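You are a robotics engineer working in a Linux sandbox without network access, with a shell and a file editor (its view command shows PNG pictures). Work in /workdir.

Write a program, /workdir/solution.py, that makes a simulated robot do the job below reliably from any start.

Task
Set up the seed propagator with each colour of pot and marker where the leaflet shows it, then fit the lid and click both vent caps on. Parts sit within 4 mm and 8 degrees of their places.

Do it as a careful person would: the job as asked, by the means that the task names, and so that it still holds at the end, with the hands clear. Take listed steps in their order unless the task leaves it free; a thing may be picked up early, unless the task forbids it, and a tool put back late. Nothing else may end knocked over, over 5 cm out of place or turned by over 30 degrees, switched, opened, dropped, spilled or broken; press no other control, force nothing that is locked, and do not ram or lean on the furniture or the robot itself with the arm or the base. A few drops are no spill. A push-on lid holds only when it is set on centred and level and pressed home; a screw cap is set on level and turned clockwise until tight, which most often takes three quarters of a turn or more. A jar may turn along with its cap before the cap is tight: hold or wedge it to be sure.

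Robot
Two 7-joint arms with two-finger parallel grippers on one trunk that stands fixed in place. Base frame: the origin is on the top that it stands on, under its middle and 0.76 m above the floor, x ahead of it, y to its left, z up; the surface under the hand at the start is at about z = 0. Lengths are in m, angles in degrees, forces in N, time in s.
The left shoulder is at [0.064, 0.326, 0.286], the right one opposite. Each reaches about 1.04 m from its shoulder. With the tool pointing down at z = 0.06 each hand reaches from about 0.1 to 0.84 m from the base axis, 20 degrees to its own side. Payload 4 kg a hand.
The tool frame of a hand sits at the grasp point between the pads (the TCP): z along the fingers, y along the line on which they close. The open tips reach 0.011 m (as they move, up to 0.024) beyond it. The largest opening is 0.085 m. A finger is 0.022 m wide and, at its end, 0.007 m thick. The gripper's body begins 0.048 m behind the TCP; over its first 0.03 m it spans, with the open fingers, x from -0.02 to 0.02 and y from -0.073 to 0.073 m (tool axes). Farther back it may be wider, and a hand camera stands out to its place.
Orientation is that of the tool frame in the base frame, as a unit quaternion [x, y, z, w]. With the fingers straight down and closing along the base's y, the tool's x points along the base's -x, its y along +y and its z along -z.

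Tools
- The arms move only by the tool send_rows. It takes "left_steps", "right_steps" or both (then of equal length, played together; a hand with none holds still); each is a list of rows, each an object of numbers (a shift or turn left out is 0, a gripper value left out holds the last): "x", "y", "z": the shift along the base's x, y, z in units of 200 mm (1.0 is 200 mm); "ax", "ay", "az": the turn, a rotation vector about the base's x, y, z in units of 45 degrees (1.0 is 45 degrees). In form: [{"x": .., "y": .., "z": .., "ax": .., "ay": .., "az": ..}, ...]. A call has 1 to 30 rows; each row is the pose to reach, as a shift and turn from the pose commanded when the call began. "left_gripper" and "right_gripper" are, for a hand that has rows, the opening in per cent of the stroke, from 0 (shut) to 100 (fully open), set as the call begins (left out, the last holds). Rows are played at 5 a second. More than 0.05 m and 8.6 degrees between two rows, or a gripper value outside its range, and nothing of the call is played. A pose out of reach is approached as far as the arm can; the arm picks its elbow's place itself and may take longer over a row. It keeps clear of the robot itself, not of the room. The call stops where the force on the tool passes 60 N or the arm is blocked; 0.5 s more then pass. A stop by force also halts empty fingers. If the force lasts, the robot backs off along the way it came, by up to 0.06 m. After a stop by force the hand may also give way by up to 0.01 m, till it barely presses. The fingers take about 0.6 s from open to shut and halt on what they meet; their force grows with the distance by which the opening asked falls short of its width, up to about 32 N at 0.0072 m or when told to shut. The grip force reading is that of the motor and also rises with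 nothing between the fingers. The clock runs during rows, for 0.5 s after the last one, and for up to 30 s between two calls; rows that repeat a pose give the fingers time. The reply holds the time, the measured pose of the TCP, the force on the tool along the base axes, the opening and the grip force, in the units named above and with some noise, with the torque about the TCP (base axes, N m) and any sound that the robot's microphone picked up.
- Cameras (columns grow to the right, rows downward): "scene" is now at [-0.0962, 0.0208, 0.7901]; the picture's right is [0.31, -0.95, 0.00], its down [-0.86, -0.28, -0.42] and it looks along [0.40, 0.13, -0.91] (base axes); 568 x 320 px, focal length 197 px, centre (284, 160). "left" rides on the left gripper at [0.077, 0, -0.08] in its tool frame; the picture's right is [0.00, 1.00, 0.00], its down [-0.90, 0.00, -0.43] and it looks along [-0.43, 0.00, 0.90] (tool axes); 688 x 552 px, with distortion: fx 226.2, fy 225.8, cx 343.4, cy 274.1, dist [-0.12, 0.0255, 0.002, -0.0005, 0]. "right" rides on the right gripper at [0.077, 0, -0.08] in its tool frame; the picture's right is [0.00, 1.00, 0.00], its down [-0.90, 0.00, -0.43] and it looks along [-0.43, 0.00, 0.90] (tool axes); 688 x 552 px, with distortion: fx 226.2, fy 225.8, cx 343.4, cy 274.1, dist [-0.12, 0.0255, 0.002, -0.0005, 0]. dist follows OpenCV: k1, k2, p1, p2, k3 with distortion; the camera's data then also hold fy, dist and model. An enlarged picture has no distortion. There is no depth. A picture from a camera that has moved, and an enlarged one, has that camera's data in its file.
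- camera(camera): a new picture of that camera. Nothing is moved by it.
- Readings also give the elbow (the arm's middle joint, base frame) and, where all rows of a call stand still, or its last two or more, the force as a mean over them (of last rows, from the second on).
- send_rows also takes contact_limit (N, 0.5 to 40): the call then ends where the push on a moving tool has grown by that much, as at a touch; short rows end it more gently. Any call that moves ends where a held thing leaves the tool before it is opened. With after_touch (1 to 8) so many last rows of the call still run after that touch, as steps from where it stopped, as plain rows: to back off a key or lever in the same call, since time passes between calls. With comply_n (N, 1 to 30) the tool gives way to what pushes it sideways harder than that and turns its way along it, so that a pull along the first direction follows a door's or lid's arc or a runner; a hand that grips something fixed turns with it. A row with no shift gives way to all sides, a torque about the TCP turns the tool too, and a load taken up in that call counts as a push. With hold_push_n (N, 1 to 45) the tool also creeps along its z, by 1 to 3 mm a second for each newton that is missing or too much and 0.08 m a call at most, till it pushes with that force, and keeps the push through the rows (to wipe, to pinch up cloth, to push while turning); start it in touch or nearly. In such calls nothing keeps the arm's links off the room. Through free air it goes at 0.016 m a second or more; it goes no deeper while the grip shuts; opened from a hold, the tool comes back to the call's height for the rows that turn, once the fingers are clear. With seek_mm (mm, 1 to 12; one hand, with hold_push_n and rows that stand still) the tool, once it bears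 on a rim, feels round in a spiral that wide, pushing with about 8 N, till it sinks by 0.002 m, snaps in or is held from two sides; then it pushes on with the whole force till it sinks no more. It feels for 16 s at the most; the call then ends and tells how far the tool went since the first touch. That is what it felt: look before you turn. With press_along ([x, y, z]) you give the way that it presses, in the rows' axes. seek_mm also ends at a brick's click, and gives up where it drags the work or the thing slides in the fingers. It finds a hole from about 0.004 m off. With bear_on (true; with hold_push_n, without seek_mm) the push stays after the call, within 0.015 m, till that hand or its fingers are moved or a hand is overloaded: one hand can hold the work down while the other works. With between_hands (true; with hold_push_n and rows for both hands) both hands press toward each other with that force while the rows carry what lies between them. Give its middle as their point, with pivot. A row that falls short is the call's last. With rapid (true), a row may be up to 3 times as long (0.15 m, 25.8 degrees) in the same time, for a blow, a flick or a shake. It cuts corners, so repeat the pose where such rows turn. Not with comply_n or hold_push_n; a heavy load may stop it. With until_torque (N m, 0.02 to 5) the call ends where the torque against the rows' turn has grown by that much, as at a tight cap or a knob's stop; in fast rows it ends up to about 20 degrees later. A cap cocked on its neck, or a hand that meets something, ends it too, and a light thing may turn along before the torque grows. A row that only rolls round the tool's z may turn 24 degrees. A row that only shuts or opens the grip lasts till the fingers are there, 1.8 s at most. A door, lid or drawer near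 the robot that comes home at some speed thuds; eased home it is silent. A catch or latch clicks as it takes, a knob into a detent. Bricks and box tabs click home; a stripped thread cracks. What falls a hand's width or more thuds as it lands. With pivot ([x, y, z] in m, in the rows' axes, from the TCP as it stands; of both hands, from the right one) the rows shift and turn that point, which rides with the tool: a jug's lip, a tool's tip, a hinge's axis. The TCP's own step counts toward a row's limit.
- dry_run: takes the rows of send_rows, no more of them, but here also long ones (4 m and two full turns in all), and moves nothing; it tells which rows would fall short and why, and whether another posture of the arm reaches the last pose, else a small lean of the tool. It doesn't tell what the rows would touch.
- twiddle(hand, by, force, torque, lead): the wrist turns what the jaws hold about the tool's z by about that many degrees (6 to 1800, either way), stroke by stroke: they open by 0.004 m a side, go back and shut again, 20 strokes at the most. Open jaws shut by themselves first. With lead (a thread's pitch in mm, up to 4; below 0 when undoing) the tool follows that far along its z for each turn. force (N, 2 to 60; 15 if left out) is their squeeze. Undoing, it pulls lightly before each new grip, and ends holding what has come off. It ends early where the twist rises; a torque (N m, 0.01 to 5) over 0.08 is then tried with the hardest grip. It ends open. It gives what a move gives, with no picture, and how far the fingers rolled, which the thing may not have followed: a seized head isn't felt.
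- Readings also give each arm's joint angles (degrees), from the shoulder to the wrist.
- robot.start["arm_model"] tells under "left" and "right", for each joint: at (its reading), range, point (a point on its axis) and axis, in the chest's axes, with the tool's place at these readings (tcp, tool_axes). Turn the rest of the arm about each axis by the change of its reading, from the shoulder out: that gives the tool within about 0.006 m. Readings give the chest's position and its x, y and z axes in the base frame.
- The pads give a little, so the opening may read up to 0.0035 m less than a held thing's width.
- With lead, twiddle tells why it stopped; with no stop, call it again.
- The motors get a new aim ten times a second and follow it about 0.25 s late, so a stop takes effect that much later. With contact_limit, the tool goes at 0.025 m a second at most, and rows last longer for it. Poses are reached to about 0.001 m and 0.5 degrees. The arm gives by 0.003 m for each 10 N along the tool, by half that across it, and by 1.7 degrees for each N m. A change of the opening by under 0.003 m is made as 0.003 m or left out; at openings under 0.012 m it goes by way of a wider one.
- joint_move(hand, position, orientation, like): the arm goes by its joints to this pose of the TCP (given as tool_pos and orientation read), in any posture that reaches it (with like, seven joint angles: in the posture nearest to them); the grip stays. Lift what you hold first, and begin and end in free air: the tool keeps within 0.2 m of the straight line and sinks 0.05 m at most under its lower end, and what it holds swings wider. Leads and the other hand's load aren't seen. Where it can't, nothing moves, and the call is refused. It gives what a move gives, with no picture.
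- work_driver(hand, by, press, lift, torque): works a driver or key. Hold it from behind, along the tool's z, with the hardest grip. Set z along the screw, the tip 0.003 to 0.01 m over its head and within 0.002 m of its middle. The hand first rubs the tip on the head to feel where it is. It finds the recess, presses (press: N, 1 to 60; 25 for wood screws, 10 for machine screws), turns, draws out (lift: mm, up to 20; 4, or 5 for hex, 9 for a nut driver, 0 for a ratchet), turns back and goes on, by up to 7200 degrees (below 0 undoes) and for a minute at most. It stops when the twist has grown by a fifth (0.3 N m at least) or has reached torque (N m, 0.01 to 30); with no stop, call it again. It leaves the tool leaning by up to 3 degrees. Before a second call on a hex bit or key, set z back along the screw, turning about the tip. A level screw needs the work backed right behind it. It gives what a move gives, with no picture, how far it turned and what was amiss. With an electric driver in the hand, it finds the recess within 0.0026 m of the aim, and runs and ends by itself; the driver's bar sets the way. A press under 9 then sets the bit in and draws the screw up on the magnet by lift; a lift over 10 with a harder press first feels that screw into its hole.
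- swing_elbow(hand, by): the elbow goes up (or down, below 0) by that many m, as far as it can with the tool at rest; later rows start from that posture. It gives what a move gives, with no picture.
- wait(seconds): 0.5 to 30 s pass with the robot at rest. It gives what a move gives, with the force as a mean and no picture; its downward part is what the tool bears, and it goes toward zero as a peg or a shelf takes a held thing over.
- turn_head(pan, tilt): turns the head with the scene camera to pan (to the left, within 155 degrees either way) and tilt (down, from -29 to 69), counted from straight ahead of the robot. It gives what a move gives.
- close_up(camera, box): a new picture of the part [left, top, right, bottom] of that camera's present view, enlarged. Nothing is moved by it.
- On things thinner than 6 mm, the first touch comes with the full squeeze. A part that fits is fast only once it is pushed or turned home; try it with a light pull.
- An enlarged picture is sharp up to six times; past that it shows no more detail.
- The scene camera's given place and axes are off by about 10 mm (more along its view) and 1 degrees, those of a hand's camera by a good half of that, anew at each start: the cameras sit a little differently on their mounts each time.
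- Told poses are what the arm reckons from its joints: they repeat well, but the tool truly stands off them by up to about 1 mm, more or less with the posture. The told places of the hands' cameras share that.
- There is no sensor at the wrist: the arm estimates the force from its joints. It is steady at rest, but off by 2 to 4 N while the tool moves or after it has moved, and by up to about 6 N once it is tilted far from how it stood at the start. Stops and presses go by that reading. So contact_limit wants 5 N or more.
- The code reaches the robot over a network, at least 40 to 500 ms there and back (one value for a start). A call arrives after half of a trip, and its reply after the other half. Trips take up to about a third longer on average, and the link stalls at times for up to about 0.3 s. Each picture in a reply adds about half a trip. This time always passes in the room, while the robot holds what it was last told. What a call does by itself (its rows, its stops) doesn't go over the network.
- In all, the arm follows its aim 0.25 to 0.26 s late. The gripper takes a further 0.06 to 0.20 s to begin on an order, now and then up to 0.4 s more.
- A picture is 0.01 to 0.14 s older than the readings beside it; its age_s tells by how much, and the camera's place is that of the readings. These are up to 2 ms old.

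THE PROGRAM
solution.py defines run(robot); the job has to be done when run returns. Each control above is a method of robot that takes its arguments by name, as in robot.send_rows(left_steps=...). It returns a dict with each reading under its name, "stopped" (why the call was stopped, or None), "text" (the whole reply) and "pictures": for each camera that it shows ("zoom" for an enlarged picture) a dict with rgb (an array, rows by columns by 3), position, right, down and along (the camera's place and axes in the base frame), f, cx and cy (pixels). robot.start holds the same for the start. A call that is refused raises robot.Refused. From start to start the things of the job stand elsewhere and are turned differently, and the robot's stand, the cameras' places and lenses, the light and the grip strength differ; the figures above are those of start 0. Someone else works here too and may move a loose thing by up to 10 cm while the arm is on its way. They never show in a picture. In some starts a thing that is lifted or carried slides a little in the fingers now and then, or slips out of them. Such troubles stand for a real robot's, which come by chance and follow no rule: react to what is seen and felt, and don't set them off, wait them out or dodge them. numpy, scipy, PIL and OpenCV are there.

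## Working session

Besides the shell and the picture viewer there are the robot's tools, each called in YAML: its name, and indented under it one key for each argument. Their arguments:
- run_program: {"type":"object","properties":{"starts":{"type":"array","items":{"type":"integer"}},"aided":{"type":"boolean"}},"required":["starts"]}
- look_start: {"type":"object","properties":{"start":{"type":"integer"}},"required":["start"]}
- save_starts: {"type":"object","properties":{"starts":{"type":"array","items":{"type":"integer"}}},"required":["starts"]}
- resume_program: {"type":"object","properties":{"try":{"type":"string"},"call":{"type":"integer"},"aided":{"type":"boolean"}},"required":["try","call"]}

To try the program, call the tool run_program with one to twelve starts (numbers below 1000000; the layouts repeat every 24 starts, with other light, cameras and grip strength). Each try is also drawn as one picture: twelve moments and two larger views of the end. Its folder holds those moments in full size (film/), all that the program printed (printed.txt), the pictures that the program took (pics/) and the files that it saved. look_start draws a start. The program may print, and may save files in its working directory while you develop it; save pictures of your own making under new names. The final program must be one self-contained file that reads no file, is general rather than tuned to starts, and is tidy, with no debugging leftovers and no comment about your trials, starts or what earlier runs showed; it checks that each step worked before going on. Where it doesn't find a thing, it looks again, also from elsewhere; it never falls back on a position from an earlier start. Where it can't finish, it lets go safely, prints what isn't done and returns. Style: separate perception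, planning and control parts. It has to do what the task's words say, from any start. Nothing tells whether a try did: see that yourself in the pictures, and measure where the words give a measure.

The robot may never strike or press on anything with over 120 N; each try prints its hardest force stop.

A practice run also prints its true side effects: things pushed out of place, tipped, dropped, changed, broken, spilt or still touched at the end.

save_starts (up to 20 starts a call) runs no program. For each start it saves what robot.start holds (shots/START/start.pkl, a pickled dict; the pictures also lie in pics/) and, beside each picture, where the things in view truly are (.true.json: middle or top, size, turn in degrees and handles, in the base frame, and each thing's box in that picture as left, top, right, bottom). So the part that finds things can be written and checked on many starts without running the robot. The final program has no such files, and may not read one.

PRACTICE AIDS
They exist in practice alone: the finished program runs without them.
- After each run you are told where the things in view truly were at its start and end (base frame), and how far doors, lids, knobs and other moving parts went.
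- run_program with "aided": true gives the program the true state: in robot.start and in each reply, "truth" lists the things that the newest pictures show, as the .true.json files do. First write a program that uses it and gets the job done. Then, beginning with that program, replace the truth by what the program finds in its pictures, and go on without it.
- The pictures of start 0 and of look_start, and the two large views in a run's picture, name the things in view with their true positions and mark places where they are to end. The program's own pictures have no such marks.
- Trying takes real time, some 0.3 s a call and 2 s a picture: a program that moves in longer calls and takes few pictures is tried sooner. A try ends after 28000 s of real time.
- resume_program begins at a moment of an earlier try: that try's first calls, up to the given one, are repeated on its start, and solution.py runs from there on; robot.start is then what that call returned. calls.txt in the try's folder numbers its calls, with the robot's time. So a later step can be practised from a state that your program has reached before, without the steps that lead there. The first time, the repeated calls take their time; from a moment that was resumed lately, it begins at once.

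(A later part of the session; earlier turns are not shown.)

```bash
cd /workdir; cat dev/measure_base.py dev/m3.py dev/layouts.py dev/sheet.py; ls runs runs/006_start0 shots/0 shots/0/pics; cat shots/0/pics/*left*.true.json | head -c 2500
```

```text
import pickle,sys,numpy as np
from sol import *
from viz import overlay
from sheet import sheet
np.set_printoptions(precision=2,suppress=True,linewidth=200)
o=pickle.load(open('/workdir/runs/007_start0/out.pkl','rb'))
def base(d):
    d={k:v*MM for k,v in d.items()};g=type('g',(),d)
    rings=[(sx*g.rx,y) for sx in(-1,1) for y in(g.ry1,g.ry2)];slots=[(sx*g.rx,y) for sx in(-1,1) for y in(g.sy1,g.sy2)]
    e=[];s=[Block((-g.hx,-g.hy,0),(g.hx,g.hy,g.fl))]
    for at in rings:
        e+=sweep([(g.ro+.005,g.fl),(g.ro,g.fl),(g.ro,.034),(g.ri+g.ch,.034),(g.ri,.034-g.ch),(g.ri,g.fl),(g.ri-.005,g.fl)],circle(at,2*STEP))
        s.append(Tube(g.ro,g.fl,.034-g.ch,g.ri,at));s.append(Tube(g.ro,g.fl,.034,g.ri+g.ch,at))
    for at in slots:
        e+=sweep([(.005,g.fl),(0,g.fl),(0,g.sz),(-.002,g.sz)],rectangle(g.sx,g.sy,at,STEP,MM))
        s.append(Block((at[0]-g.sx,at[1]-g.sy,g.fl),(at[0]+g.sx,at[1]+g.sy,g.sz)))
    e+=sweep([(-.01,0),(0,0),(0,g.rz),(-g.rw+g.rc,g.rz),(-g.rw,g.rz-g.rc),(-g.rw,g.fl),(-g.rw-.005,g.fl)],rectangle(g.hx,g.hy))
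    for k in(-1,1):
        s.append(Block((k*g.hx,-g.hy,0),(k*(g.hx-g.rw+.001),g.hy,g.rz)));s.append(Block((-g.hx,k*g.hy,0),(g.hx,k*(g.hy-g.rw+.001),g.rz)))
    return Shape(e,s)
D=dict(rx=42.5,ry1=71,ry2=-33,sy1=23.5,sy2=-78.5,hx=99,hy=122,fl=14,ro=28.3,ri=24,ch=1.8,sz=30,sx=10,sy=5,rz=24,rw=5,rc=2)
if __name__=='__main__':
    pics=[Picture(o[i][2],'left') for i in range(8)]
    T0=shift(0.284,0.05,0)@turn(Z,-93*DEG)
    sh=base(D);ims=[]
    for p in pics:
        f=fit(sh,'green',T0,[p],reach=10*MM)
        print(to_twist(inverse(T0)@f.frame)/np.r_[[MM]*3,[DEG]*3],round(f.quality,2),f.count)
        ims.append(overlay(p,[(sh,f.frame)],1.4))
    sheet([ims[i] for i in(0,2,4,6)],'/tmp/a.png',2,950)
from measure_base import *
from bundle import bundle
pics=[Picture(x[2],'left') for x in o]
D,T,M=pickle.load(open('/tmp/base.pkl','rb'))
pr=stiffness([.5*MM,.5*MM,.1*MM],[.01*DEG,.01*DEG,.3*DEG])
D.update(sy1=24.7,sy2=-83,sy=5.9,rx=44,ry1=74,ry2=-34)
D,T,M=bundle(base,D,'green',T,pics[:13],M,pr,reaches=(1.5,1,1,.8,.8,.8),fixed=('rx',))
pickle.dump((D,T,M),open('/tmp/base2.pkl','wb'))
def G(d): return type('g',(),{k:v*MM for k,v in d.items()})
def pot(d):
    g=G(d);mid=(g.r0+g.r1)/2
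    e=sweep([(0,0),(g.r0,0),(g.r1,g.zc),(g.rc,g.zc),(g.rc,.054),(g.ri,.054),(g.ri-.0003,g.zs),(0,g.zs)],circle(),[1,1,1,1,1,1,DARK],bare=(5,))
    s=[Tube(g.r0,0,g.zc/2),Tube(mid,g.zc/2,g.zc),Tube(g.rc,g.zc,.054,g.ri)]
    return Shape(e,s,cones=[(g.r0,0,g.r1,g.zc),(g.rc,g.zc,g.rc,.054)])
def cap(d):
    g=G(d)
    e=sweep([(0,0),(g.r,0),(g.r,g.zw),(g.a2+.002,g.h),(g.a2,g.h),(g.a1,g.h),(g.b2,g.h),(g.b1,g.h),(0,g.h)],circle(step=1.5*MM),[1,1,1,1,DARK,1,DARK,1])
    return Shape(e,[Tube(g.r,0,g.zw)],cones=[(g.r,0,g.r,g.zw)])
def marker(d):
    g=G(d)
    e=plate([(-g.s,0),(g.s,0),(g.s,g.z),(g.w,g.z),(g.w,.08),(-g.w,.08),(-g.w,g.z),(-g.s,g.z)],g.t)
    return Shape(e,[Block((-g.s,-g.t,0),(g.s,g.t,.06)),Block((-g.w,-g.t,g.z),(g.w,g.t,.08))])
def lid(d):
    g=G(d)
    e=sweep([(-.003,g.z0),(0,g.z0),(0,g.z1),(-g.fw,g.z1),(-g.fw,g.z1-.001),(0-g.fw+.001,g.z1-.001)],rectangle(g.hx,g.hy));s=[]
    for k in(-1,1):
        s.append(Block((k*g.hx,-g.hy,g.z0),(k*(g.hx-g.fw),g.hy,g.z1)));s.append(Block((-g.hx,k*g.hy,g.z0),(g.hx,k*(g.hy-g.fw),g.z1)))
        e+=sweep([(g.ni,g.zt),(g.no,g.zt),(g.no,g.zn-g.c),(g.no-g.c,g.zn),(g.ni,g.zn),(g.ni,g.zt),(g.no,g.zt)],circle((0,k*g.ny)))
        s.append(Tube(g.no,g.zt,g.zn-g.c,g.ni,(0,k*g.ny)));s.append(Tube(g.no-g.c,g.zt,g.zn,g.ni,(0,k*g.ny)))
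    e+=sweep([(-.005,g.zt),(0,g.zt),(0,g.zh),(-.007,g.zh)],rectangle(g.gx,g.gy,step=STEP,corner=2.5*MM));s.append(Block((-g.gx,-g.gy,g.zt),(g.gx,g.gy,g.zh)))
    return Shape(e,s)
tight=(.05*MM,.005*DEG);ims=[]
pr=stiffness([2*MM,2*MM,.1*MM],[.05*DEG,.05*DEG,1*DEG])
d,t,_=bundle(pot,dict(r0=22,r1=25.5,zc=42,rc=28,ri=24.5,zs=48),'red',shift(.34,.297,.01),pics[13:16],M,pr,mount_sig=tight);ims.append(overlay(pics[13],[(pot(d),t)]))
d,t,_=bundle(cap,dict(r=19,zw=14,h=16,a2=12.1,a1=10.5,b2=5.6,b1=4),'orange',shift(.269,.199,.01),pics[19:22],M,pr,mount_sig=tight,reaches=(1.5,1,1,.8,.8));ims.append(overlay(pics[19],[(cap(d),t)]))
hold=[Body('h',shift(.4,.222,.01),[Block((-.006,-.011,0),(.006,.011,.014))])]
d,t,_=bundle(marker,dict(s=6,z=58,w=19,t=1.5),'white',shift(.4,.222,.01)@turn(Z,-90*DEG),pics[16:19],M,stiffness([2*MM,2*MM,.1*MM],2*DEG),mount_sig=tight,screens=hold);ims+=[overlay(pics[i],[(marker(d),t)]) for i in(16,18)]
d,t,_=bundle(lid,dict(z0=99,z1=102,fw=3.5,hx=94,hy=117,ni=10.5,no=14.5,zt=101,zn=112,c=1.5,ny=73,gx=8,gy=26,zh=127),'green',shift(.276,-.226,.01)@turn(Z,-88*DEG),pics[22:],M,pr,mount_sig=tight,reaches=(5,4,3,2,1.5,1,1,.8,.8));ims+=[overlay(pics[i],[(lid(d),t)]) for i in(22,23)]
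sheet(ims,'/tmp/a.png',3,640)
import pickle,json,numpy as np,cv2
for s in range(24):
    th={}
    for c in ['scene','left','right']:
        for t in json.load(open(f'shots/{s}/pics/000_{c}.true.json'))['things']:
            th[(t['name'],tuple(t['centre']))]=t
    out=[]
    for k in sorted(th):
        t=th[k]
        n=t['name']
        if 'drawer' in n and 'fennel' not in n: continue
        if 'marker' in n and not n.startswith(('kale','leek')): continue
        n=n.replace(' seed pot','').replace(' plant marker','').replace('propagator ','').replace('vent ','')
        c=t['centre']
        out.append(f"{n}({c[0]*1000:.0f},{c[1]*1000:.0f},{c[2]*1000:.0f}"+(f";{t['yaw']:.0f}" if 'yaw' in t and n in('base','lid','leaflet','kale') or t.get('tilt') else '')+(f" TILT{t['tilt']}" if t.get('tilt') else '')+")")
    print(s,' '.join(out))
import sys,cv2,numpy as np,glob
def sheet(files,out='/tmp/a.png',cols=3,w=600,rot=True):
    ims=[]
    for f in files:
        im=cv2.imread(f) if isinstance(f,str) else f
        if rot and isinstance(f,str) and 'scene' not in f and 'film' not in f: im=cv2.rotate(im,cv2.ROTATE_180)
        h=int(w*0.8)
        s=min(w/im.shape[1],h/im.shape[0])
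        im=cv2.resize(im,None,fx=s,fy=s,interpolation=cv2.INTER_AREA if s<1 else cv2.INTER_CUBIC)
        c=np.zeros((h,w,3),np.uint8);c[:im.shape[0],:im.shape[1]]=im[:h,:w]
        if isinstance(f,str): cv2.putText(c,f.split('/')[-1],(3,14),0,0.5,(255,0,255),1)
        ims.append(c)
    while len(ims)%cols: ims.append(ims[0]*0)
    cv2.imwrite(out,np.vstack([np.hstack(ims[i:i+cols]) for i in range(0,len(ims),cols)]))
if __name__=='__main__':
    sheet(sys.argv[3:],cols=int(sys.argv[1]),w=int(sys.argv[2]))
runs:
002_start1
004_start0
005_start0
006_start0
006_start1
006_start2
006_start24
007_start0
008_start0

runs/006_start0:
calls.txt
film
film.png
out.pkl
pics
printed.txt
solution.py

shots/0:
pics
start.pkl

shots/0/pics:
000_left.json
000_left.png
000_left.true.json
000_right.json
000_right.png
000_right.true.json
000_scene.json
000_scene.png
000_scene.true.json
{"time_s": 0.0, "things": [{"name": "propagator base", "centre": [0.284, 0.05, 0.017], "size": [0.204, 0.25, 0.034], "yaw": -93.0, "tilt": 0, "foot_top_z": [0.0, 0.034], "box": [-64, -120, 257, 204]}, {"name": "yellow seed pot", "centre": [0.326, 0.499, 0.027], "size": [0.056, 0.056, 0.054], "yaw": 79.0, "tilt": 0, "foot_top_z": [0.0, 0.054], "box": [468, 98, 535, 156]}, {"name": "lettuce plant marker", "centre": [0.4, 0.284, 0.05], "size": [0.038, 0.003, 0.08], "yaw": -90.0, "tilt": 0, "foot_top_z": [0.01, 0.09], "box": [318, 181, 353, 188]}, {"name": "blue seed pot", "centre": [0.492, 0.32, 0.027], "size": [0.056, 0.056, 0.054], "yaw": -71.0, "tilt": 0, "foot_top_z": [0.0, 0.054], "box": [343, 228, 383, 270]}, {"name": "kale plant marker", "centre": [0.4, 0.408, 0.05], "size": [0.038, 0.003, 0.08], "yaw": -90.0, "tilt": 0, "foot_top_z": [0.01, 0.09], "box": [420, 182, 460, 190]}, {"name": "white seed pot",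 "centre": [0.167, 0.412, 0.037], "size": [0.056, 0.056, 0.054], "yaw": -88.0, "tilt": 0, "foot_top_z": [0.01, 0.064], "box": [428, -42, 486, 3]}, {"name": "leek plant marker", "centre": [0.4, 0.222, 0.05], "size": [0.038, 0.003, 0.08], "yaw": -90.0, "tilt": 0, "foot_top_z": [0.01, 0.09], "box": [264, 181, 301, 189]}, {"name": "red seed pot", "centre": [0.34, 0.297, 0.037], "size": [0.056, 0.056, 0.054], "yaw": 35.0, "tilt": 0, "foot_top_z": [0.01, 0.064], "box": [323, 104, 372, 158]}, {"name": "pea plant marker", "centre": [0.4, 0.346, 0.05], "size": [0.038, 0.003, 0.08], "yaw": -90.0, "tilt": 0, "foot_top_z": [0.01, 0.09], "box": [371, 181, 407, 189]}, {"name": "propagator lid", "centre": [0.276, -0.226, 0.074], "size": [0.19, 0.236, 0.127], "yaw": -88.0, "tilt": 0, "foot_top_z": [0.01, 0.137], "box": [-277, -216, 82, 193]}, {"name": "vent cap", "centre": [0.147, 0.233, 0.018], "size": [0.038, 0.038, 0.016], "yaw": -15.0, "tilt": 0, "foot_top_z": [0.01, 0.026], "box": [277, -38, 301, -29]}, {"name": "vent cap", "centre": [0.269, 0.199, 0.018], "size": [0.038, 0.038, 0.016], "yaw": 114.0, "tilt": 0, "foot_top_z": [0.01, 0.026], "box": [251, 57, 287, 97]}, {"name": "marigold drawer", "centre": [0.603, 0.291, 0.376], "handles": [[0.54, 0.291, 0.376]], "moves": "slides", "axis": [-1.0, 0.0, 0.0], "now": 0.0, "shut_open": [0.0, 0.1]}, {"name": "sorrel drawer", "centre": [0.603, 0.005, 0.376], "handles": [[0.54, 0.005, 0.376]], "moves": "slides", "axis": [-1.0, 0.0, 0.0], "now": 0.0, "shut_open": [0.0, 0.1]}, {"name": "cosmos drawer", "centre": [0.603, 0.43
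```

View /workdir/start0/pics/000_left.png

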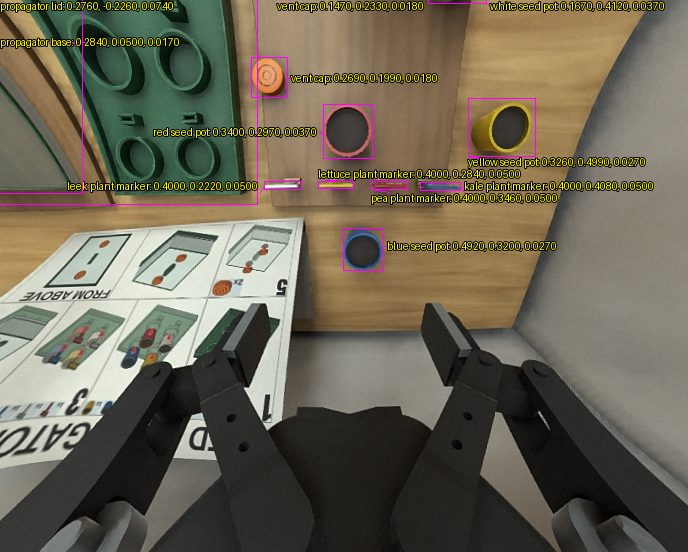

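View /workdir/start0/pics/000_scene.png

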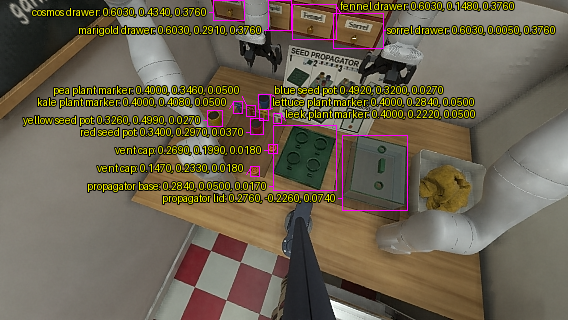

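```bash
cd /workdir; python3 dev/layouts.py | sed 's/fennel drawer([^)]*)//; s/ \+/ /g' | cut -c1-420; ls runs/006_start0/pics; cat runs/006_start0/solution.py | tail -30
```

```text
0 blue(492,320,27) kale(400,408,50;-90) leek(400,222,50) base(284,50,17;-93) lid(276,-226,74;-88) red(340,297,37) cap(147,233,18) cap(269,199,18) white(167,412,37) yellow(326,499,27)
1 blue(186,332,27) kale(390,265,50;-90) leaflet(558,-150,133;-89) leek(392,79,50) base(238,-109,17;85) lid(260,-351,74;88) red(319,172,37) cap(121,58,16;117 TILT27) cap(342,51,18) white(142,141,37) yellow(344,277,37)
2 blue(207,391,37) kale(394,484,50;-89) leaflet(553,111,133;-91) leek(397,298,50) base(302,81,17;-85) lid(253,-208,74;81) red(292,404,37) cap(130,149,8) cap(134,267,15;-73 TILT25) white(173,502,37) yellow(329,488,37)
3 blue(159,427,27) kale(400,358,50;-90) leek(400,172,50) base(293,1,17;-93) lid(257,-279,74;176) red(312,238,37) cap(121,55,8) cap(189,186,18) white(415,445,27) yellow(301,438,27)
4 blue(487,346,27) kale(400,358,50;-90) leaflet(556,-26,133;-92) leek(400,172,50) base(304,-5,17;-88) lid(231,-251,74;-177) red(344,305,37) cap(215,173,18) cap(310,196,18) white(164,338,37) yellow(246,441,27)
5 blue(455,365,32;89 TILT17) kale(400,458,50;-90) leaflet(555,62,133;-88) leek(400,272,50) base(268,108,17;-88) lid(266,-169,74;-88) red(334,366,37) cap(186,281,18) cap(337,286,18) white(164,487,37) yellow(296,552,25;17 TILT84)
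6 blue(171,334,27) kale(400,258,50;-90) leaflet(564,-120,133;-91) leek(400,72,50) base(320,-111,17;-88) lid(294,-380,74;-88) red(293,118,37) seed pot board(285,165,12) cap(127,-55,8) cap(196,39,18) white(170,120,37) yellow(274,350,27)
7 blue(206,342,37) kale(400,358,50;-90) leaflet(551,-10,133;-90) leek(400,172,50) base(300,-4,17;-87) lid(287,-277,74;-90) red(289,280,37) seed pot board(285,265,12) cap(123,91,8) cap(290,153,18) white(116,221,32;140 TILT18) yellow(342,437,27)
8 blue(114,203,32;113 TILT17) kale(390,322,50;-85) leek(405,137,50) base(318,-64,17;-84) lid(257,-299,74;89) red(314,212,37) cap(187,96,18) cap(242,134,18) white(158,365,27) yellow(319,411,26;163 TILT83)
9 blue(191,336,37) kale(393,456,50;-91) leek(390,270,50) base(283,84,17;-92) lid(320,-169,74;175) red(307,354,37) seed pot board(277,365,12) cap(179,265,18) cap(316,293,18) white(108,441,32;-154 TILT17) yellow(337,489,37)
10 blue(483,370,27) kale(400,358,50;-90) leaflet(558,-22,133;-92) leek(400,172,50) base(291,-8,17;-94) lid(300,-278,74;-11) red(322,271,37) cap(117,58,8) cap(256,191,18) white(487,254,27) yellow(241,422,27)
11 blue(473,351,27) kale(387,354,50;-89) leaflet(565,-10,133;-90) leek(391,168,50) base(273,-12,17;-89) lid(311,-255,74;106) red(317,243,37) seed pot board(274,259,12) cap(271,148,18) cap(341,167,18) white(217,443,27) yellow(336,368,37)
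12 blue(150,239,37) kale(413,251,50;-91) leek(409,65,50) base(254,-95,17;-89) lid(261,-411,74;-86) red(326,150,37) cap(229,-249,15;107 TILT24) cap(279,72,18) white(125,108,32;-113 TILT17) yellow(255,279,37)
13 blue(185,298,37) kale(400,358,50;-90) leaflet(565,-10,133;-90) leek(400,172,50) base(295,-10,17;-90) lid(259,-271,74;-11) red(333,303,37) cap(128,192,16;74 TILT27) cap(196,129,16;-101 TILT28) white(138,451,25;-146 TILT84) yellow(336,391,37)
14 blue(93,129,33;-107 TILT19) kale(379,254,50;-91) leaflet(562,-140,133;-91) leek(374,68,50) base(274,-113,17;97) lid(282,-367,74;95) red(280,174,37) cap(215,78,18) cap(281,48,18) white(175,282,37) yellow(321,357,27)
15 blue(474,436,27) kale(400,458,50;-90) leek(400,272,50) base(305,74,17;-85) lid(285,-185,74;-90) red(340,306,37) cap(144,262,18) cap(241,298,18) white(148,488,37) yellow(245,445,37)
16 blue(483,472,27) kale(400,458,50;-90) leaflet(565,90,133;-90) leek(400,272,50) base(282,88,17;-88) lid(253,-184,74;164) red(337,351,37) seed pot board(285,365,12) cap(145,293,18) cap(253,229,16;-111 TILT29) white(142,458,37) yellow(263,535,27)
17 blue(229,419,27) kale(408,357,50;-88) leaflet(565,-10,133;-90) leek(415,171,50) base(291,-26,17;-94) lid(285,-285,74;-90) red(303,206,37) cap(155,131,15;-62 TILT24) cap(225,120,15;-5 TILT26) white(181,251,37) yellow(324,457,27)
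18 blue(473,247,27) kale(387,365,50;-89) leek(388,179,50) base(286,-14,17;-92) lid(240,-297,74;174) red(248,289,37) cap(127,168,18) cap(287,134,16;-40 TILT27) white(159,437,27) yellow(255,429,27)
19 blue(368,351,27) kale(387,283,50;-87) leek(397,97,50) base(299,-87,17;-92) lid(262,-346,74;179) red(289,175,37) cap(121,-46,8) cap(356,84,18) white(135,141,37) yellow(251,290,37)
20 blue(120,223,32;20 TILT19) kale(403,264,50;-91) leaflet(565,-110,133;-90) leek(401,78,50) lid board(287,-369,5) base(310,-96,17;86) lid(236,-380,74;0) red(247,163,37) seed pot board(287,172,12) cap(135,21,8) cap(142,91,18) white(218,253,37) yellow(287,339,27)
21 blue(479,406,27) kale(400,408,50;-90) leek(400,222,50) base(292,51,17;-97) lid(230,-222,74;2) red(307,316,37) cap(278,229,18) cap(357,210,18) white(212,442,37) yellow(333,468,32;-29 TILT15)
22 blue(456,327,32;-58 TILT16) kale(396,378,50;-87) leaflet(561,-13,133;-92) leek(405,192,50) base(290,-23,17;-85) lid(278,-295,74;-112) red(235,250,37) cap(126,183,14;111 TILT19) cap(228,139,15;13 TILT26) white(214,424,32;-126 TILT19) yellow(340,395,37)
23 blue(131,224,33;-104 TILT20) kale(416,359,50;-91) leaflet(565,-10,133;-90) leek(411,173,50) base(276,-18,17;-82) lid(285,-285,74;-90) red(297,252,37) seed pot board(299,269,12) cap(209,198,18) cap(301,156,18) white(166,319,37) yellow(263,380,37)
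000_left.json
000_left.png
000_right.json
000_right.png
000_scene.json
000_scene.png
003_right.json
003_right.png
006_left.json
006_left.png
009_left.json
009_left.png
011_left.json
011_left.png
012_zoom.json
012_zoom.png
    if r['stopped']:
        A.p=np.array(r[h+'_tool_pos']);A.R=Rot.from_quat(r[h+'_orientation']).as_matrix()
    else: A.p=np.array(p,float);A.R=R
    return r
import cv2
def proj(pic,P):
    d=np.array(P)-pic['position'];X=np.stack([d@pic['right'],d@pic['down'],d@pic['along']],-1)
    K=np.array([[pic['f'],0,pic['cx']],[0,pic.get('fy',pic['f']),pic['cy']],[0,0,1]])
    return cv2.projectPoints(X.reshape(-1,3),np.zeros(3),np.zeros(3),K,np.array(pic['dist']))[0][:,0]
def run(robot):
    L=Arm(robot,'left');R=Arm(robot,'right');KL=Kin(robot,'left');KR=Kin(robot,'right')
    out=[]
    def snap(c,box=None):
        r=robot.camera(camera=c) if box is None else robot.close_up(camera=c,box=box)
        out.append(r); return r
    tr=robot.start['truth']
    print(type(tr), list(tr)[:3] if isinstance(tr,dict) else '')
    th=tr['things'] if isinstance(tr,dict) and 'things' in tr else tr
    b=[t for t in th if t['name']=='propagator base'][0]['centre']
    jm(R,KR,[0.33,-0.27,0.36],Rz(150)@DOWN)
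    snap('right')
    jm(L,KL,[0.32,b[1]+0.28,0.36],Rz(-90)@DOWN)
    snap('left')
    jm(L,KL,[0.30,b[1]+0.25,0.36],Rz(180)@DOWN)
    snap('left')
    jm(L,KL,[0.36,b[1],0.25],Ry(-55)@DOWN)
    pic=snap('left')['pictures']['left']
    uv=proj(pic,[[0.59,b[1]-0.15,0.2],[0.59,b[1]+0.15,0.2],[0.55,b[1]-0.15,0.12],[0.55,b[1]+0.15,0.12]])
    snap('left',[int(uv[:,0].min()),int(uv[:,1].min())-20,int(uv[:,0].max()),int(uv[:,1].max())+20])
    pickle.dump(out,open('out.pkl','wb'))
```

```bash
cd /workdir; python3 dev/sheet.py 2 800 runs/006_start0/pics/003_right.png runs/006_start0/pics/006_left.png runs/006_start0/pics/011_left.png runs/006_start0/pics/012_zoom.png
```

```text
(no output)
```

View /tmp/a.png

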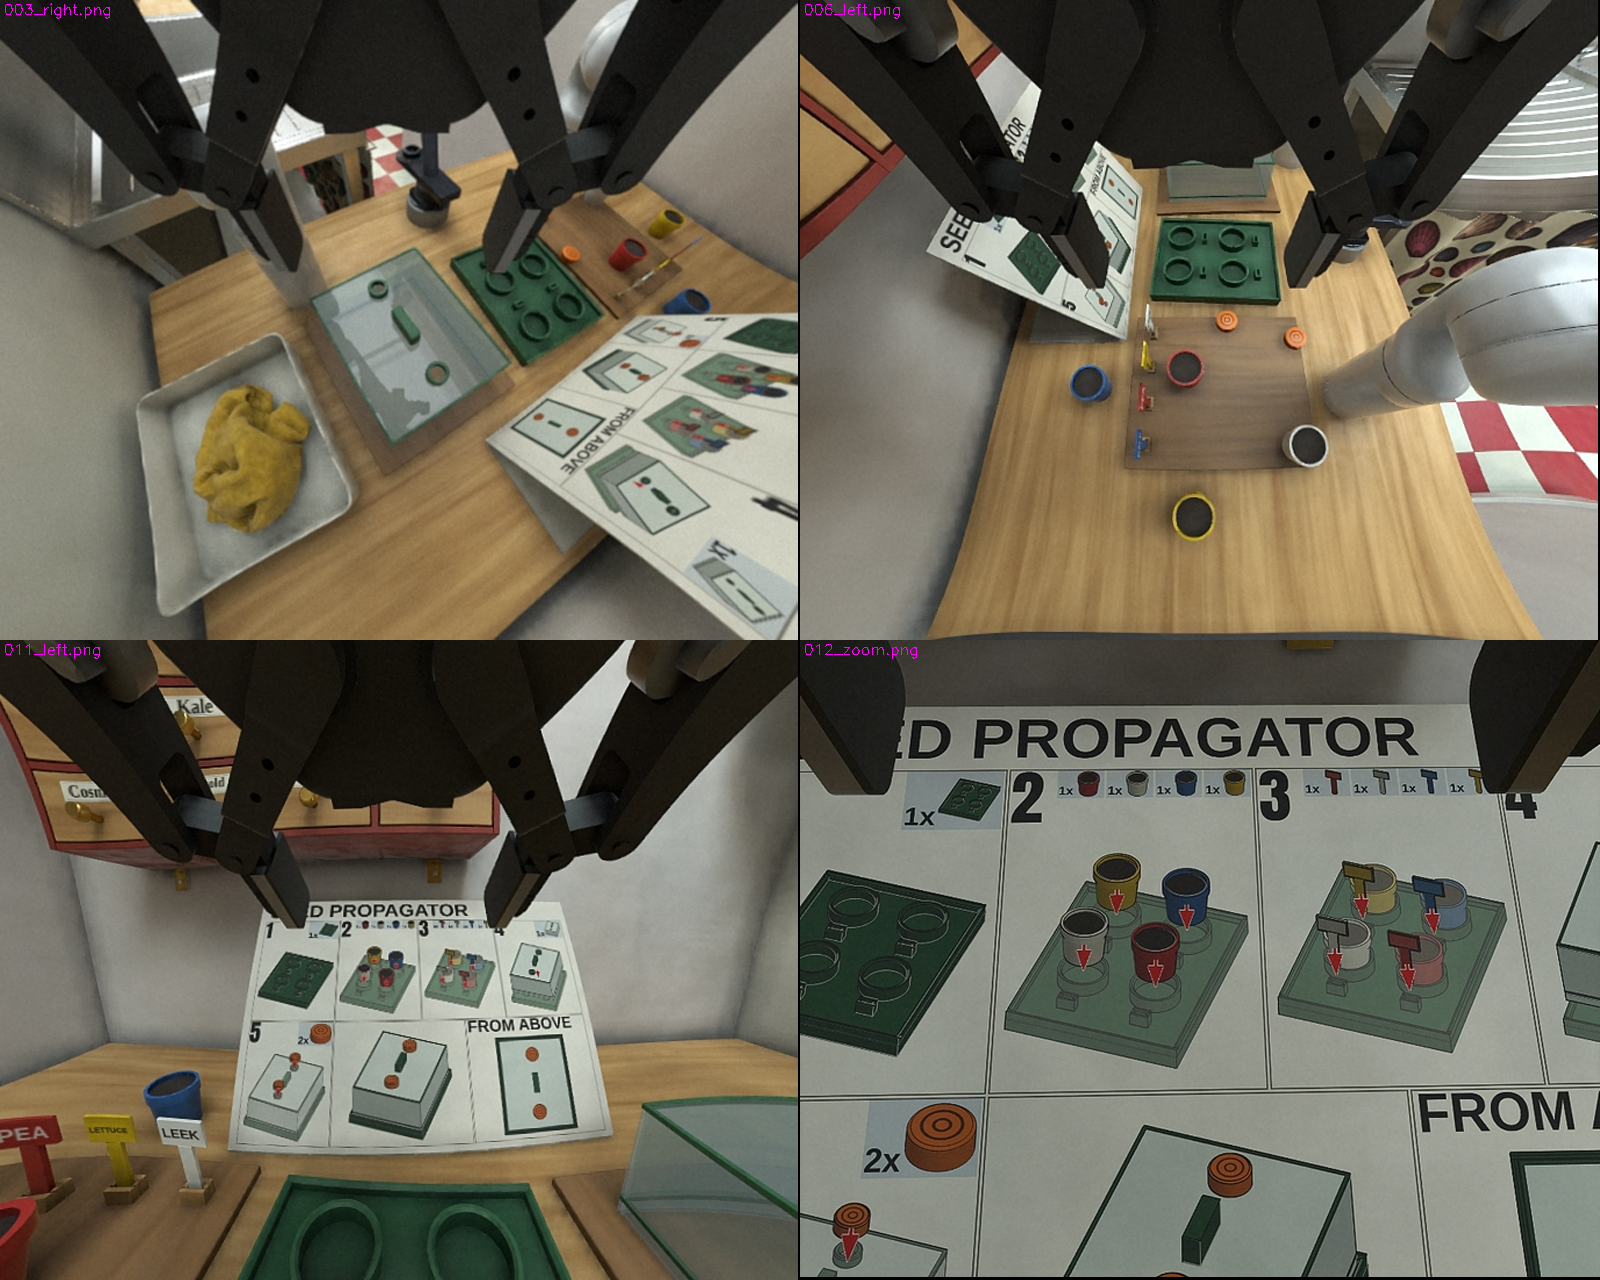

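```bash
cd /workdir; python3 - <<'E'
import pickle,numpy as np
np.set_printoptions(precision=3,suppress=True,linewidth=200)
s=pickle.load(open('shots/0/start.pkl','rb'))
print([k for k in s]); 
for h in('left','right'):
    m=s['arm_model'][h]
    print(h,{k:np.array(v).round(3).tolist() for k,v in m.items()})
print(s['text'][:1500])
for i in range(24):
    s=pickle.load(open(f'shots/{i}/start.pkl','rb'))
    p=s['pictures']['scene']
    print(i,np.array(p['position']),np.array(p['along']),p['f'],p['rgb'].shape[:2],s.get('head pan, tilt'),np.array(s['chest position']),np.round(s['left_joint angles']).astype(int),np.round(s['right_joint angles']).astype(int))
E
python3 dev/sheet.py 3 600 shots/{1,5,8,12,13,20}/pics/000_scene.png; ls runs/005_start0/pics
```

```text
['stopped', 'text', 'clock', 'left_tool_pos', 'left_orientation', 'left_ft_force', 'left_moment', 'left_grip_width', 'left_finger_force', 'left_joint angles', 'left_elbow', 'right_tool_pos', 'right_orientation', 'right_ft_force', 'right_moment', 'right_grip_width', 'right_finger_force', 'right_joint angles', 'right_elbow', 'chest position', 'chest axes', 'head pan, tilt', 'pictures', 'arm_model']
000_left.json
000_left.png
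000_right.json
000_right.png
000_scene.json
000_scene.png
005_left.json
005_left.png
006_scene.json
006_scene.png
011_left.json
011_left.png
014_left.json
014_left.png
018_left.json
018_left.png
019_zoom.json
019_zoom.png
020_left.json
020_left.png
022_left.json
022_left.pngTraceback (most recent call last):
  File "<stdin>", line 7, in <module>
numpy._core._exceptions._UFuncOutputCastingError: Cannot cast ufunc 'multiply' output from dtype('float64') to dtype('bool') with casting rule 'same_kind'
```

View /tmp/a.png

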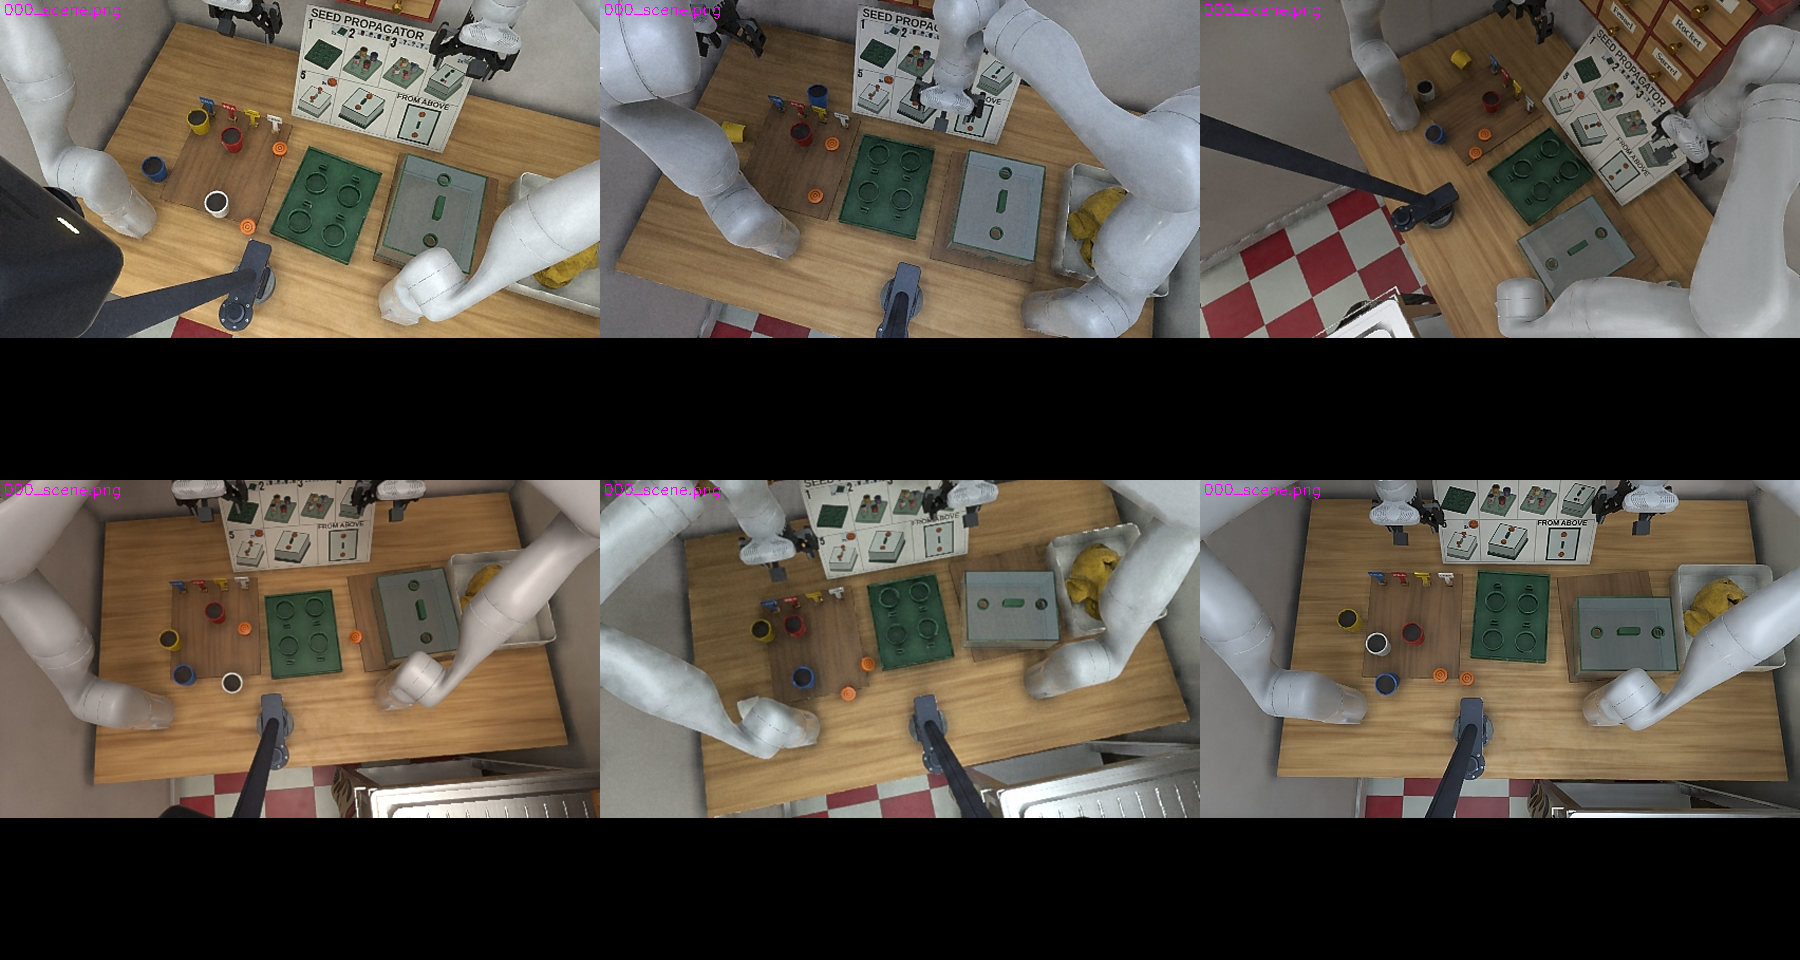

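```bash
cd /workdir; python3 - <<'E'
import pickle,numpy as np
np.set_printoptions(precision=3,suppress=True,linewidth=200)
s=pickle.load(open('shots/0/start.pkl','rb'))
for h in('left','right'):
    m=s['arm_model'][h]
    print(h,{k:v for k,v in m.items()})
for i in range(24):
    s=pickle.load(open(f'shots/{i}/start.pkl','rb'))
    p=s['pictures']['scene']
    print(i,np.array(p['position']),p['f'],p['rgb'].shape[:2],s.get('head pan, tilt'),np.array(s['left_tool_pos']),np.round(s['left_joint angles']).astype(int),np.array(s['right_tool_pos']),np.round(s['right_joint angles']).astype(int))
E
python3 dev/sheet.py 2 800 runs/005_start0/pics/0{11,14,18,22}_left.png
```

```text
left {'at': [133.08, -50.39, 79.99, 98.77, 49.41, 92.01, 123.8], 'range': [[-175.0, 175.0], [-126.0, 126.0], [-175.0, 175.0], [2.0, 145.0], [-175.0, 175.0], [-117.0, 117.0], [-175.0, 175.0]], 'point': [[0.06, 0.33, -0.1283], [0.0639, 0.3263, 0.0], [0.1793, 0.4403, 0.1342], [0.2865, 0.5566, 0.2731], [0.3988, 0.3813, 0.2853], [0.4575, 0.2932, 0.289], [0.4574, 0.2931, 0.1215]], 'axis': [[0.0, 0.0, -1.0], [0.7304, -0.6831, 0.0], [0.5262, 0.5627, 0.6375], [0.5558, 0.3399, -0.7587], [0.5558, -0.8306, 0.0351], [0.8311, 0.5561, 0.0003], [0.0002, 0.0001, -1.0]], 'slides': [False, False, False, False, False, False, False], 'tcp': [0.4574, 0.2931, -0.0205], 'tool_axes': [[-1.0, 0.0003, -0.0002], [0.0003, 1.0, 0.0001], [0.0002, 0.0001, -1.0]]}
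right {'at': [8.19, 22.38, -32.34, 81.31, 11.95, 79.8, 139.41], 'range': [[-175.0, 175.0], [-126.0, 126.0], [-175.0, 175.0], [2.0, 145.0], [-175.0, 175.0], [-117.0, 117.0], [-175.0, 175.0]], 'point': [[0.06, -0.33, -0.1283], [0.0608, -0.3353, 0.0], [0.141, -0.3302, 0.1946], [0.2164, -0.3139, 0.3904], [0.368, -0.1753, 0.3545], [0.4469, -0.1072, 0.3356], [0.4466, -0.1072, 0.1682]], 'axis': [[0.0, 0.0, 1.0], [-0.1424, 0.9898, 0.0], [-0.3769, -0.0542, -0.9247], [-0.61, 0.7658, 0.2037], [-0.746, -0.6416, 0.1783], [-0.6521, 0.7582, -0.0001], [0.0009, 0.0008, 1.0]], 'slides': [False, False, False, False, False, False, False], 'tcp': [0.4465, -0.1073, 0.0261], 'tool_axes': [[-1.0, -0.0019, 0.0009], [-0.0019, 1.0, -0.0008], [-0.0009, -0.0008, -1.0]]}
0 [-0.096  0.021  0.79 ] 196.7 (320, 568) [18.0, 65.0] [0.457 0.293 0.265] [133 -50  80  99  49  92 124] [ 0.447 -0.107  0.312] [  8  22 -32  81  12  80 139]
1 [-0.133 -0.155  1.01 ] 397.6 (320, 568) None [0.439 0.139 0.32 ] [ -4  21 -44  84  15  80 139] [ 0.456 -0.296  0.348] [-44  31 -81  84  30  91 144]
2 [-0.058 -0.065  1.072] 285.3 (320, 568) None [0.44  0.57  0.273] [ -13   22   28   88  -10   73 -138] [0.375 0.034 0.343] [ 51  23   3  70  -1  86 132]
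3 [0.02  0.031 1.105] 297.3 (320, 568) None [0.424 0.34  0.322] [-58  32 -90  94  32  87 146] [ 0.376 -0.029  0.344] [ 42  17  -2  79   0  84 136]
4 [ 0.026 -0.185  1.009] 323.1 (320, 568) None [0.396 0.235 0.313] [134 -41  74 100  39  92 117] [ 0.449 -0.103  0.281] [  9  24 -31  85  12  74 139]
5 [-0.037  0.016  1.013] 369.2 (320, 568) None [0.381 0.463 0.319] [  32    8   64  100   -8   77 -147] [0.376 0.012 0.269] [ 47  23   0  84   0  72 133]
6 [-0.022 -0.061  1.084] 439.6 (320, 568) None [0.448 0.107 0.252] [ 10  24 -29  89  13  70 139] [ 0.451 -0.303  0.313] [-47  36 -88  90  36  88 138]
7 [ 0.039 -0.202  1.03 ] 317.2 (320, 568) None [0.474 0.266 0.265] [-20  22 -40  93  15  71 157] [ 0.453 -0.083  0.248] [ 14  27 -28  86  13  70 136]
8 [ 0.03  -0.306  1.018] 332.7 (320, 568) None [0.418 0.192 0.327] [ -3  12 -30  90   6  79 152] [ 0.484 -0.249  0.331] [-30  30 -67  81  27  87 144]
9 [-0.095 -0.07   1.019] 439.6 (320, 568) None [0.427 0.411 0.284] [  38   17   66  100  -16   73 -148] [0.376 0.015 0.347] [ 48  22   1  72   0  86 133]
10 [-0.089 -0.007  0.793] 217.8 (320, 568) [-5.6, 62.4] [0.393 0.238 0.333] [-32  10 -56  95   9  79 155] [ 0.439 -0.136  0.255] [  0  23 -38  93  15  69 139]
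11 [-0.081  0.083  1.026] 439.6 (320, 568) None [0.408 0.212 0.291] [ -2  11 -25  98   5  72 156] [ 0.364 -0.097  0.347] [ 25  11 -15  88   3  82 140]
12 [-0.036 -0.079  1.062] 355.3 (320, 568) None [0.454 0.074 0.351] [ 18  24 -24  70  10  88 139] [ 0.457 -0.295  0.3  ] [-44  38 -86  91  38  87 137]
13 [-0.013  0.058  1.08 ] 374.1 (320, 568) None [0.394 0.237 0.315] [-44  31 -92  97  31  85 129] [ 0.439 -0.135  0.3  ] [  1  21 -36  87  12  77 141]
14 [-0.095 -0.015  0.79 ] 219.1 (320, 568) [-12.6, 65.1] [0.376 0.025 0.328] [ 40  18  -5  81   2  81 135] [ 0.497 -0.39   0.316] [  36   29   71   84  -28   86 -145]
15 [-0.152 -0.302  0.842] 365.1 (320, 568) None [0.451 0.417 0.323] [  32   18   62   90  -16   81 -149] [ 0.376 -0.008  0.271] [ 44  21  -2  87   1  72 134]
16 [-0.116 -0.306  0.889] 366.3 (320, 568) None [0.395 0.373 0.314] [  64   17   91  102  -18   79 -148] [0.376 0.024 0.264] [ 47  24  -1  83   0  72 132]
17 [-0.071 -0.143  1.023] 339.7 (320, 568) None [0.471 0.27  0.275] [138 -49  83  95  48  92 124] [ 0.453 -0.078  0.345] [ 21  23 -18  72   7  86 142]
18 [ 0.018 -0.2    1.049] 295.5 (320, 568) None [0.398 0.231 0.319] [-42  32 -92  96  32  86 128] [ 0.443 -0.121  0.313] [  3  22 -37  83  13  80 139]
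19 [-0.05  -0.202  1.012] 326.0 (320, 568) None [0.437 0.144 0.351] [  5  17 -29  80   8  85 146] [ 0.415 -0.197  0.347] [-29  22 -72  87  21  86 138]
20 [-0.026 -0.083  1.068] 376.7 (320, 568) None [0.442 0.129 0.246] [  4  24 -34  93  14  68 139] [ 0.435 -0.326  0.302] [-52  39 -93  95  39  88 137]
21 [-0.091  0.009  0.792] 206.2 (320, 568) [7.1, 63.1] [0.452 0.304 0.25 ] [-42  29 -68  99  28  71 147] [ 0.375 -0.023  0.336] [ 44  18   0  80   0  82 136]
22 [ 0.006 -0.052  1.06 ] 391.7 (320, 568) None [0.422 0.181 0.33 ] [-10  15 -42  88  10  80 147] [ 0.446 -0.112  0.276] [  7  23 -32  87  13  73 139]
23 [-0.096 -0.021  1.042] 439.6 (320, 568) None [0.414 0.198 0.279] [ -6  14 -33  98   8  70 151] [ 0.434 -0.152  0.319] [ -5  20 -43  86  14  80 141]
```

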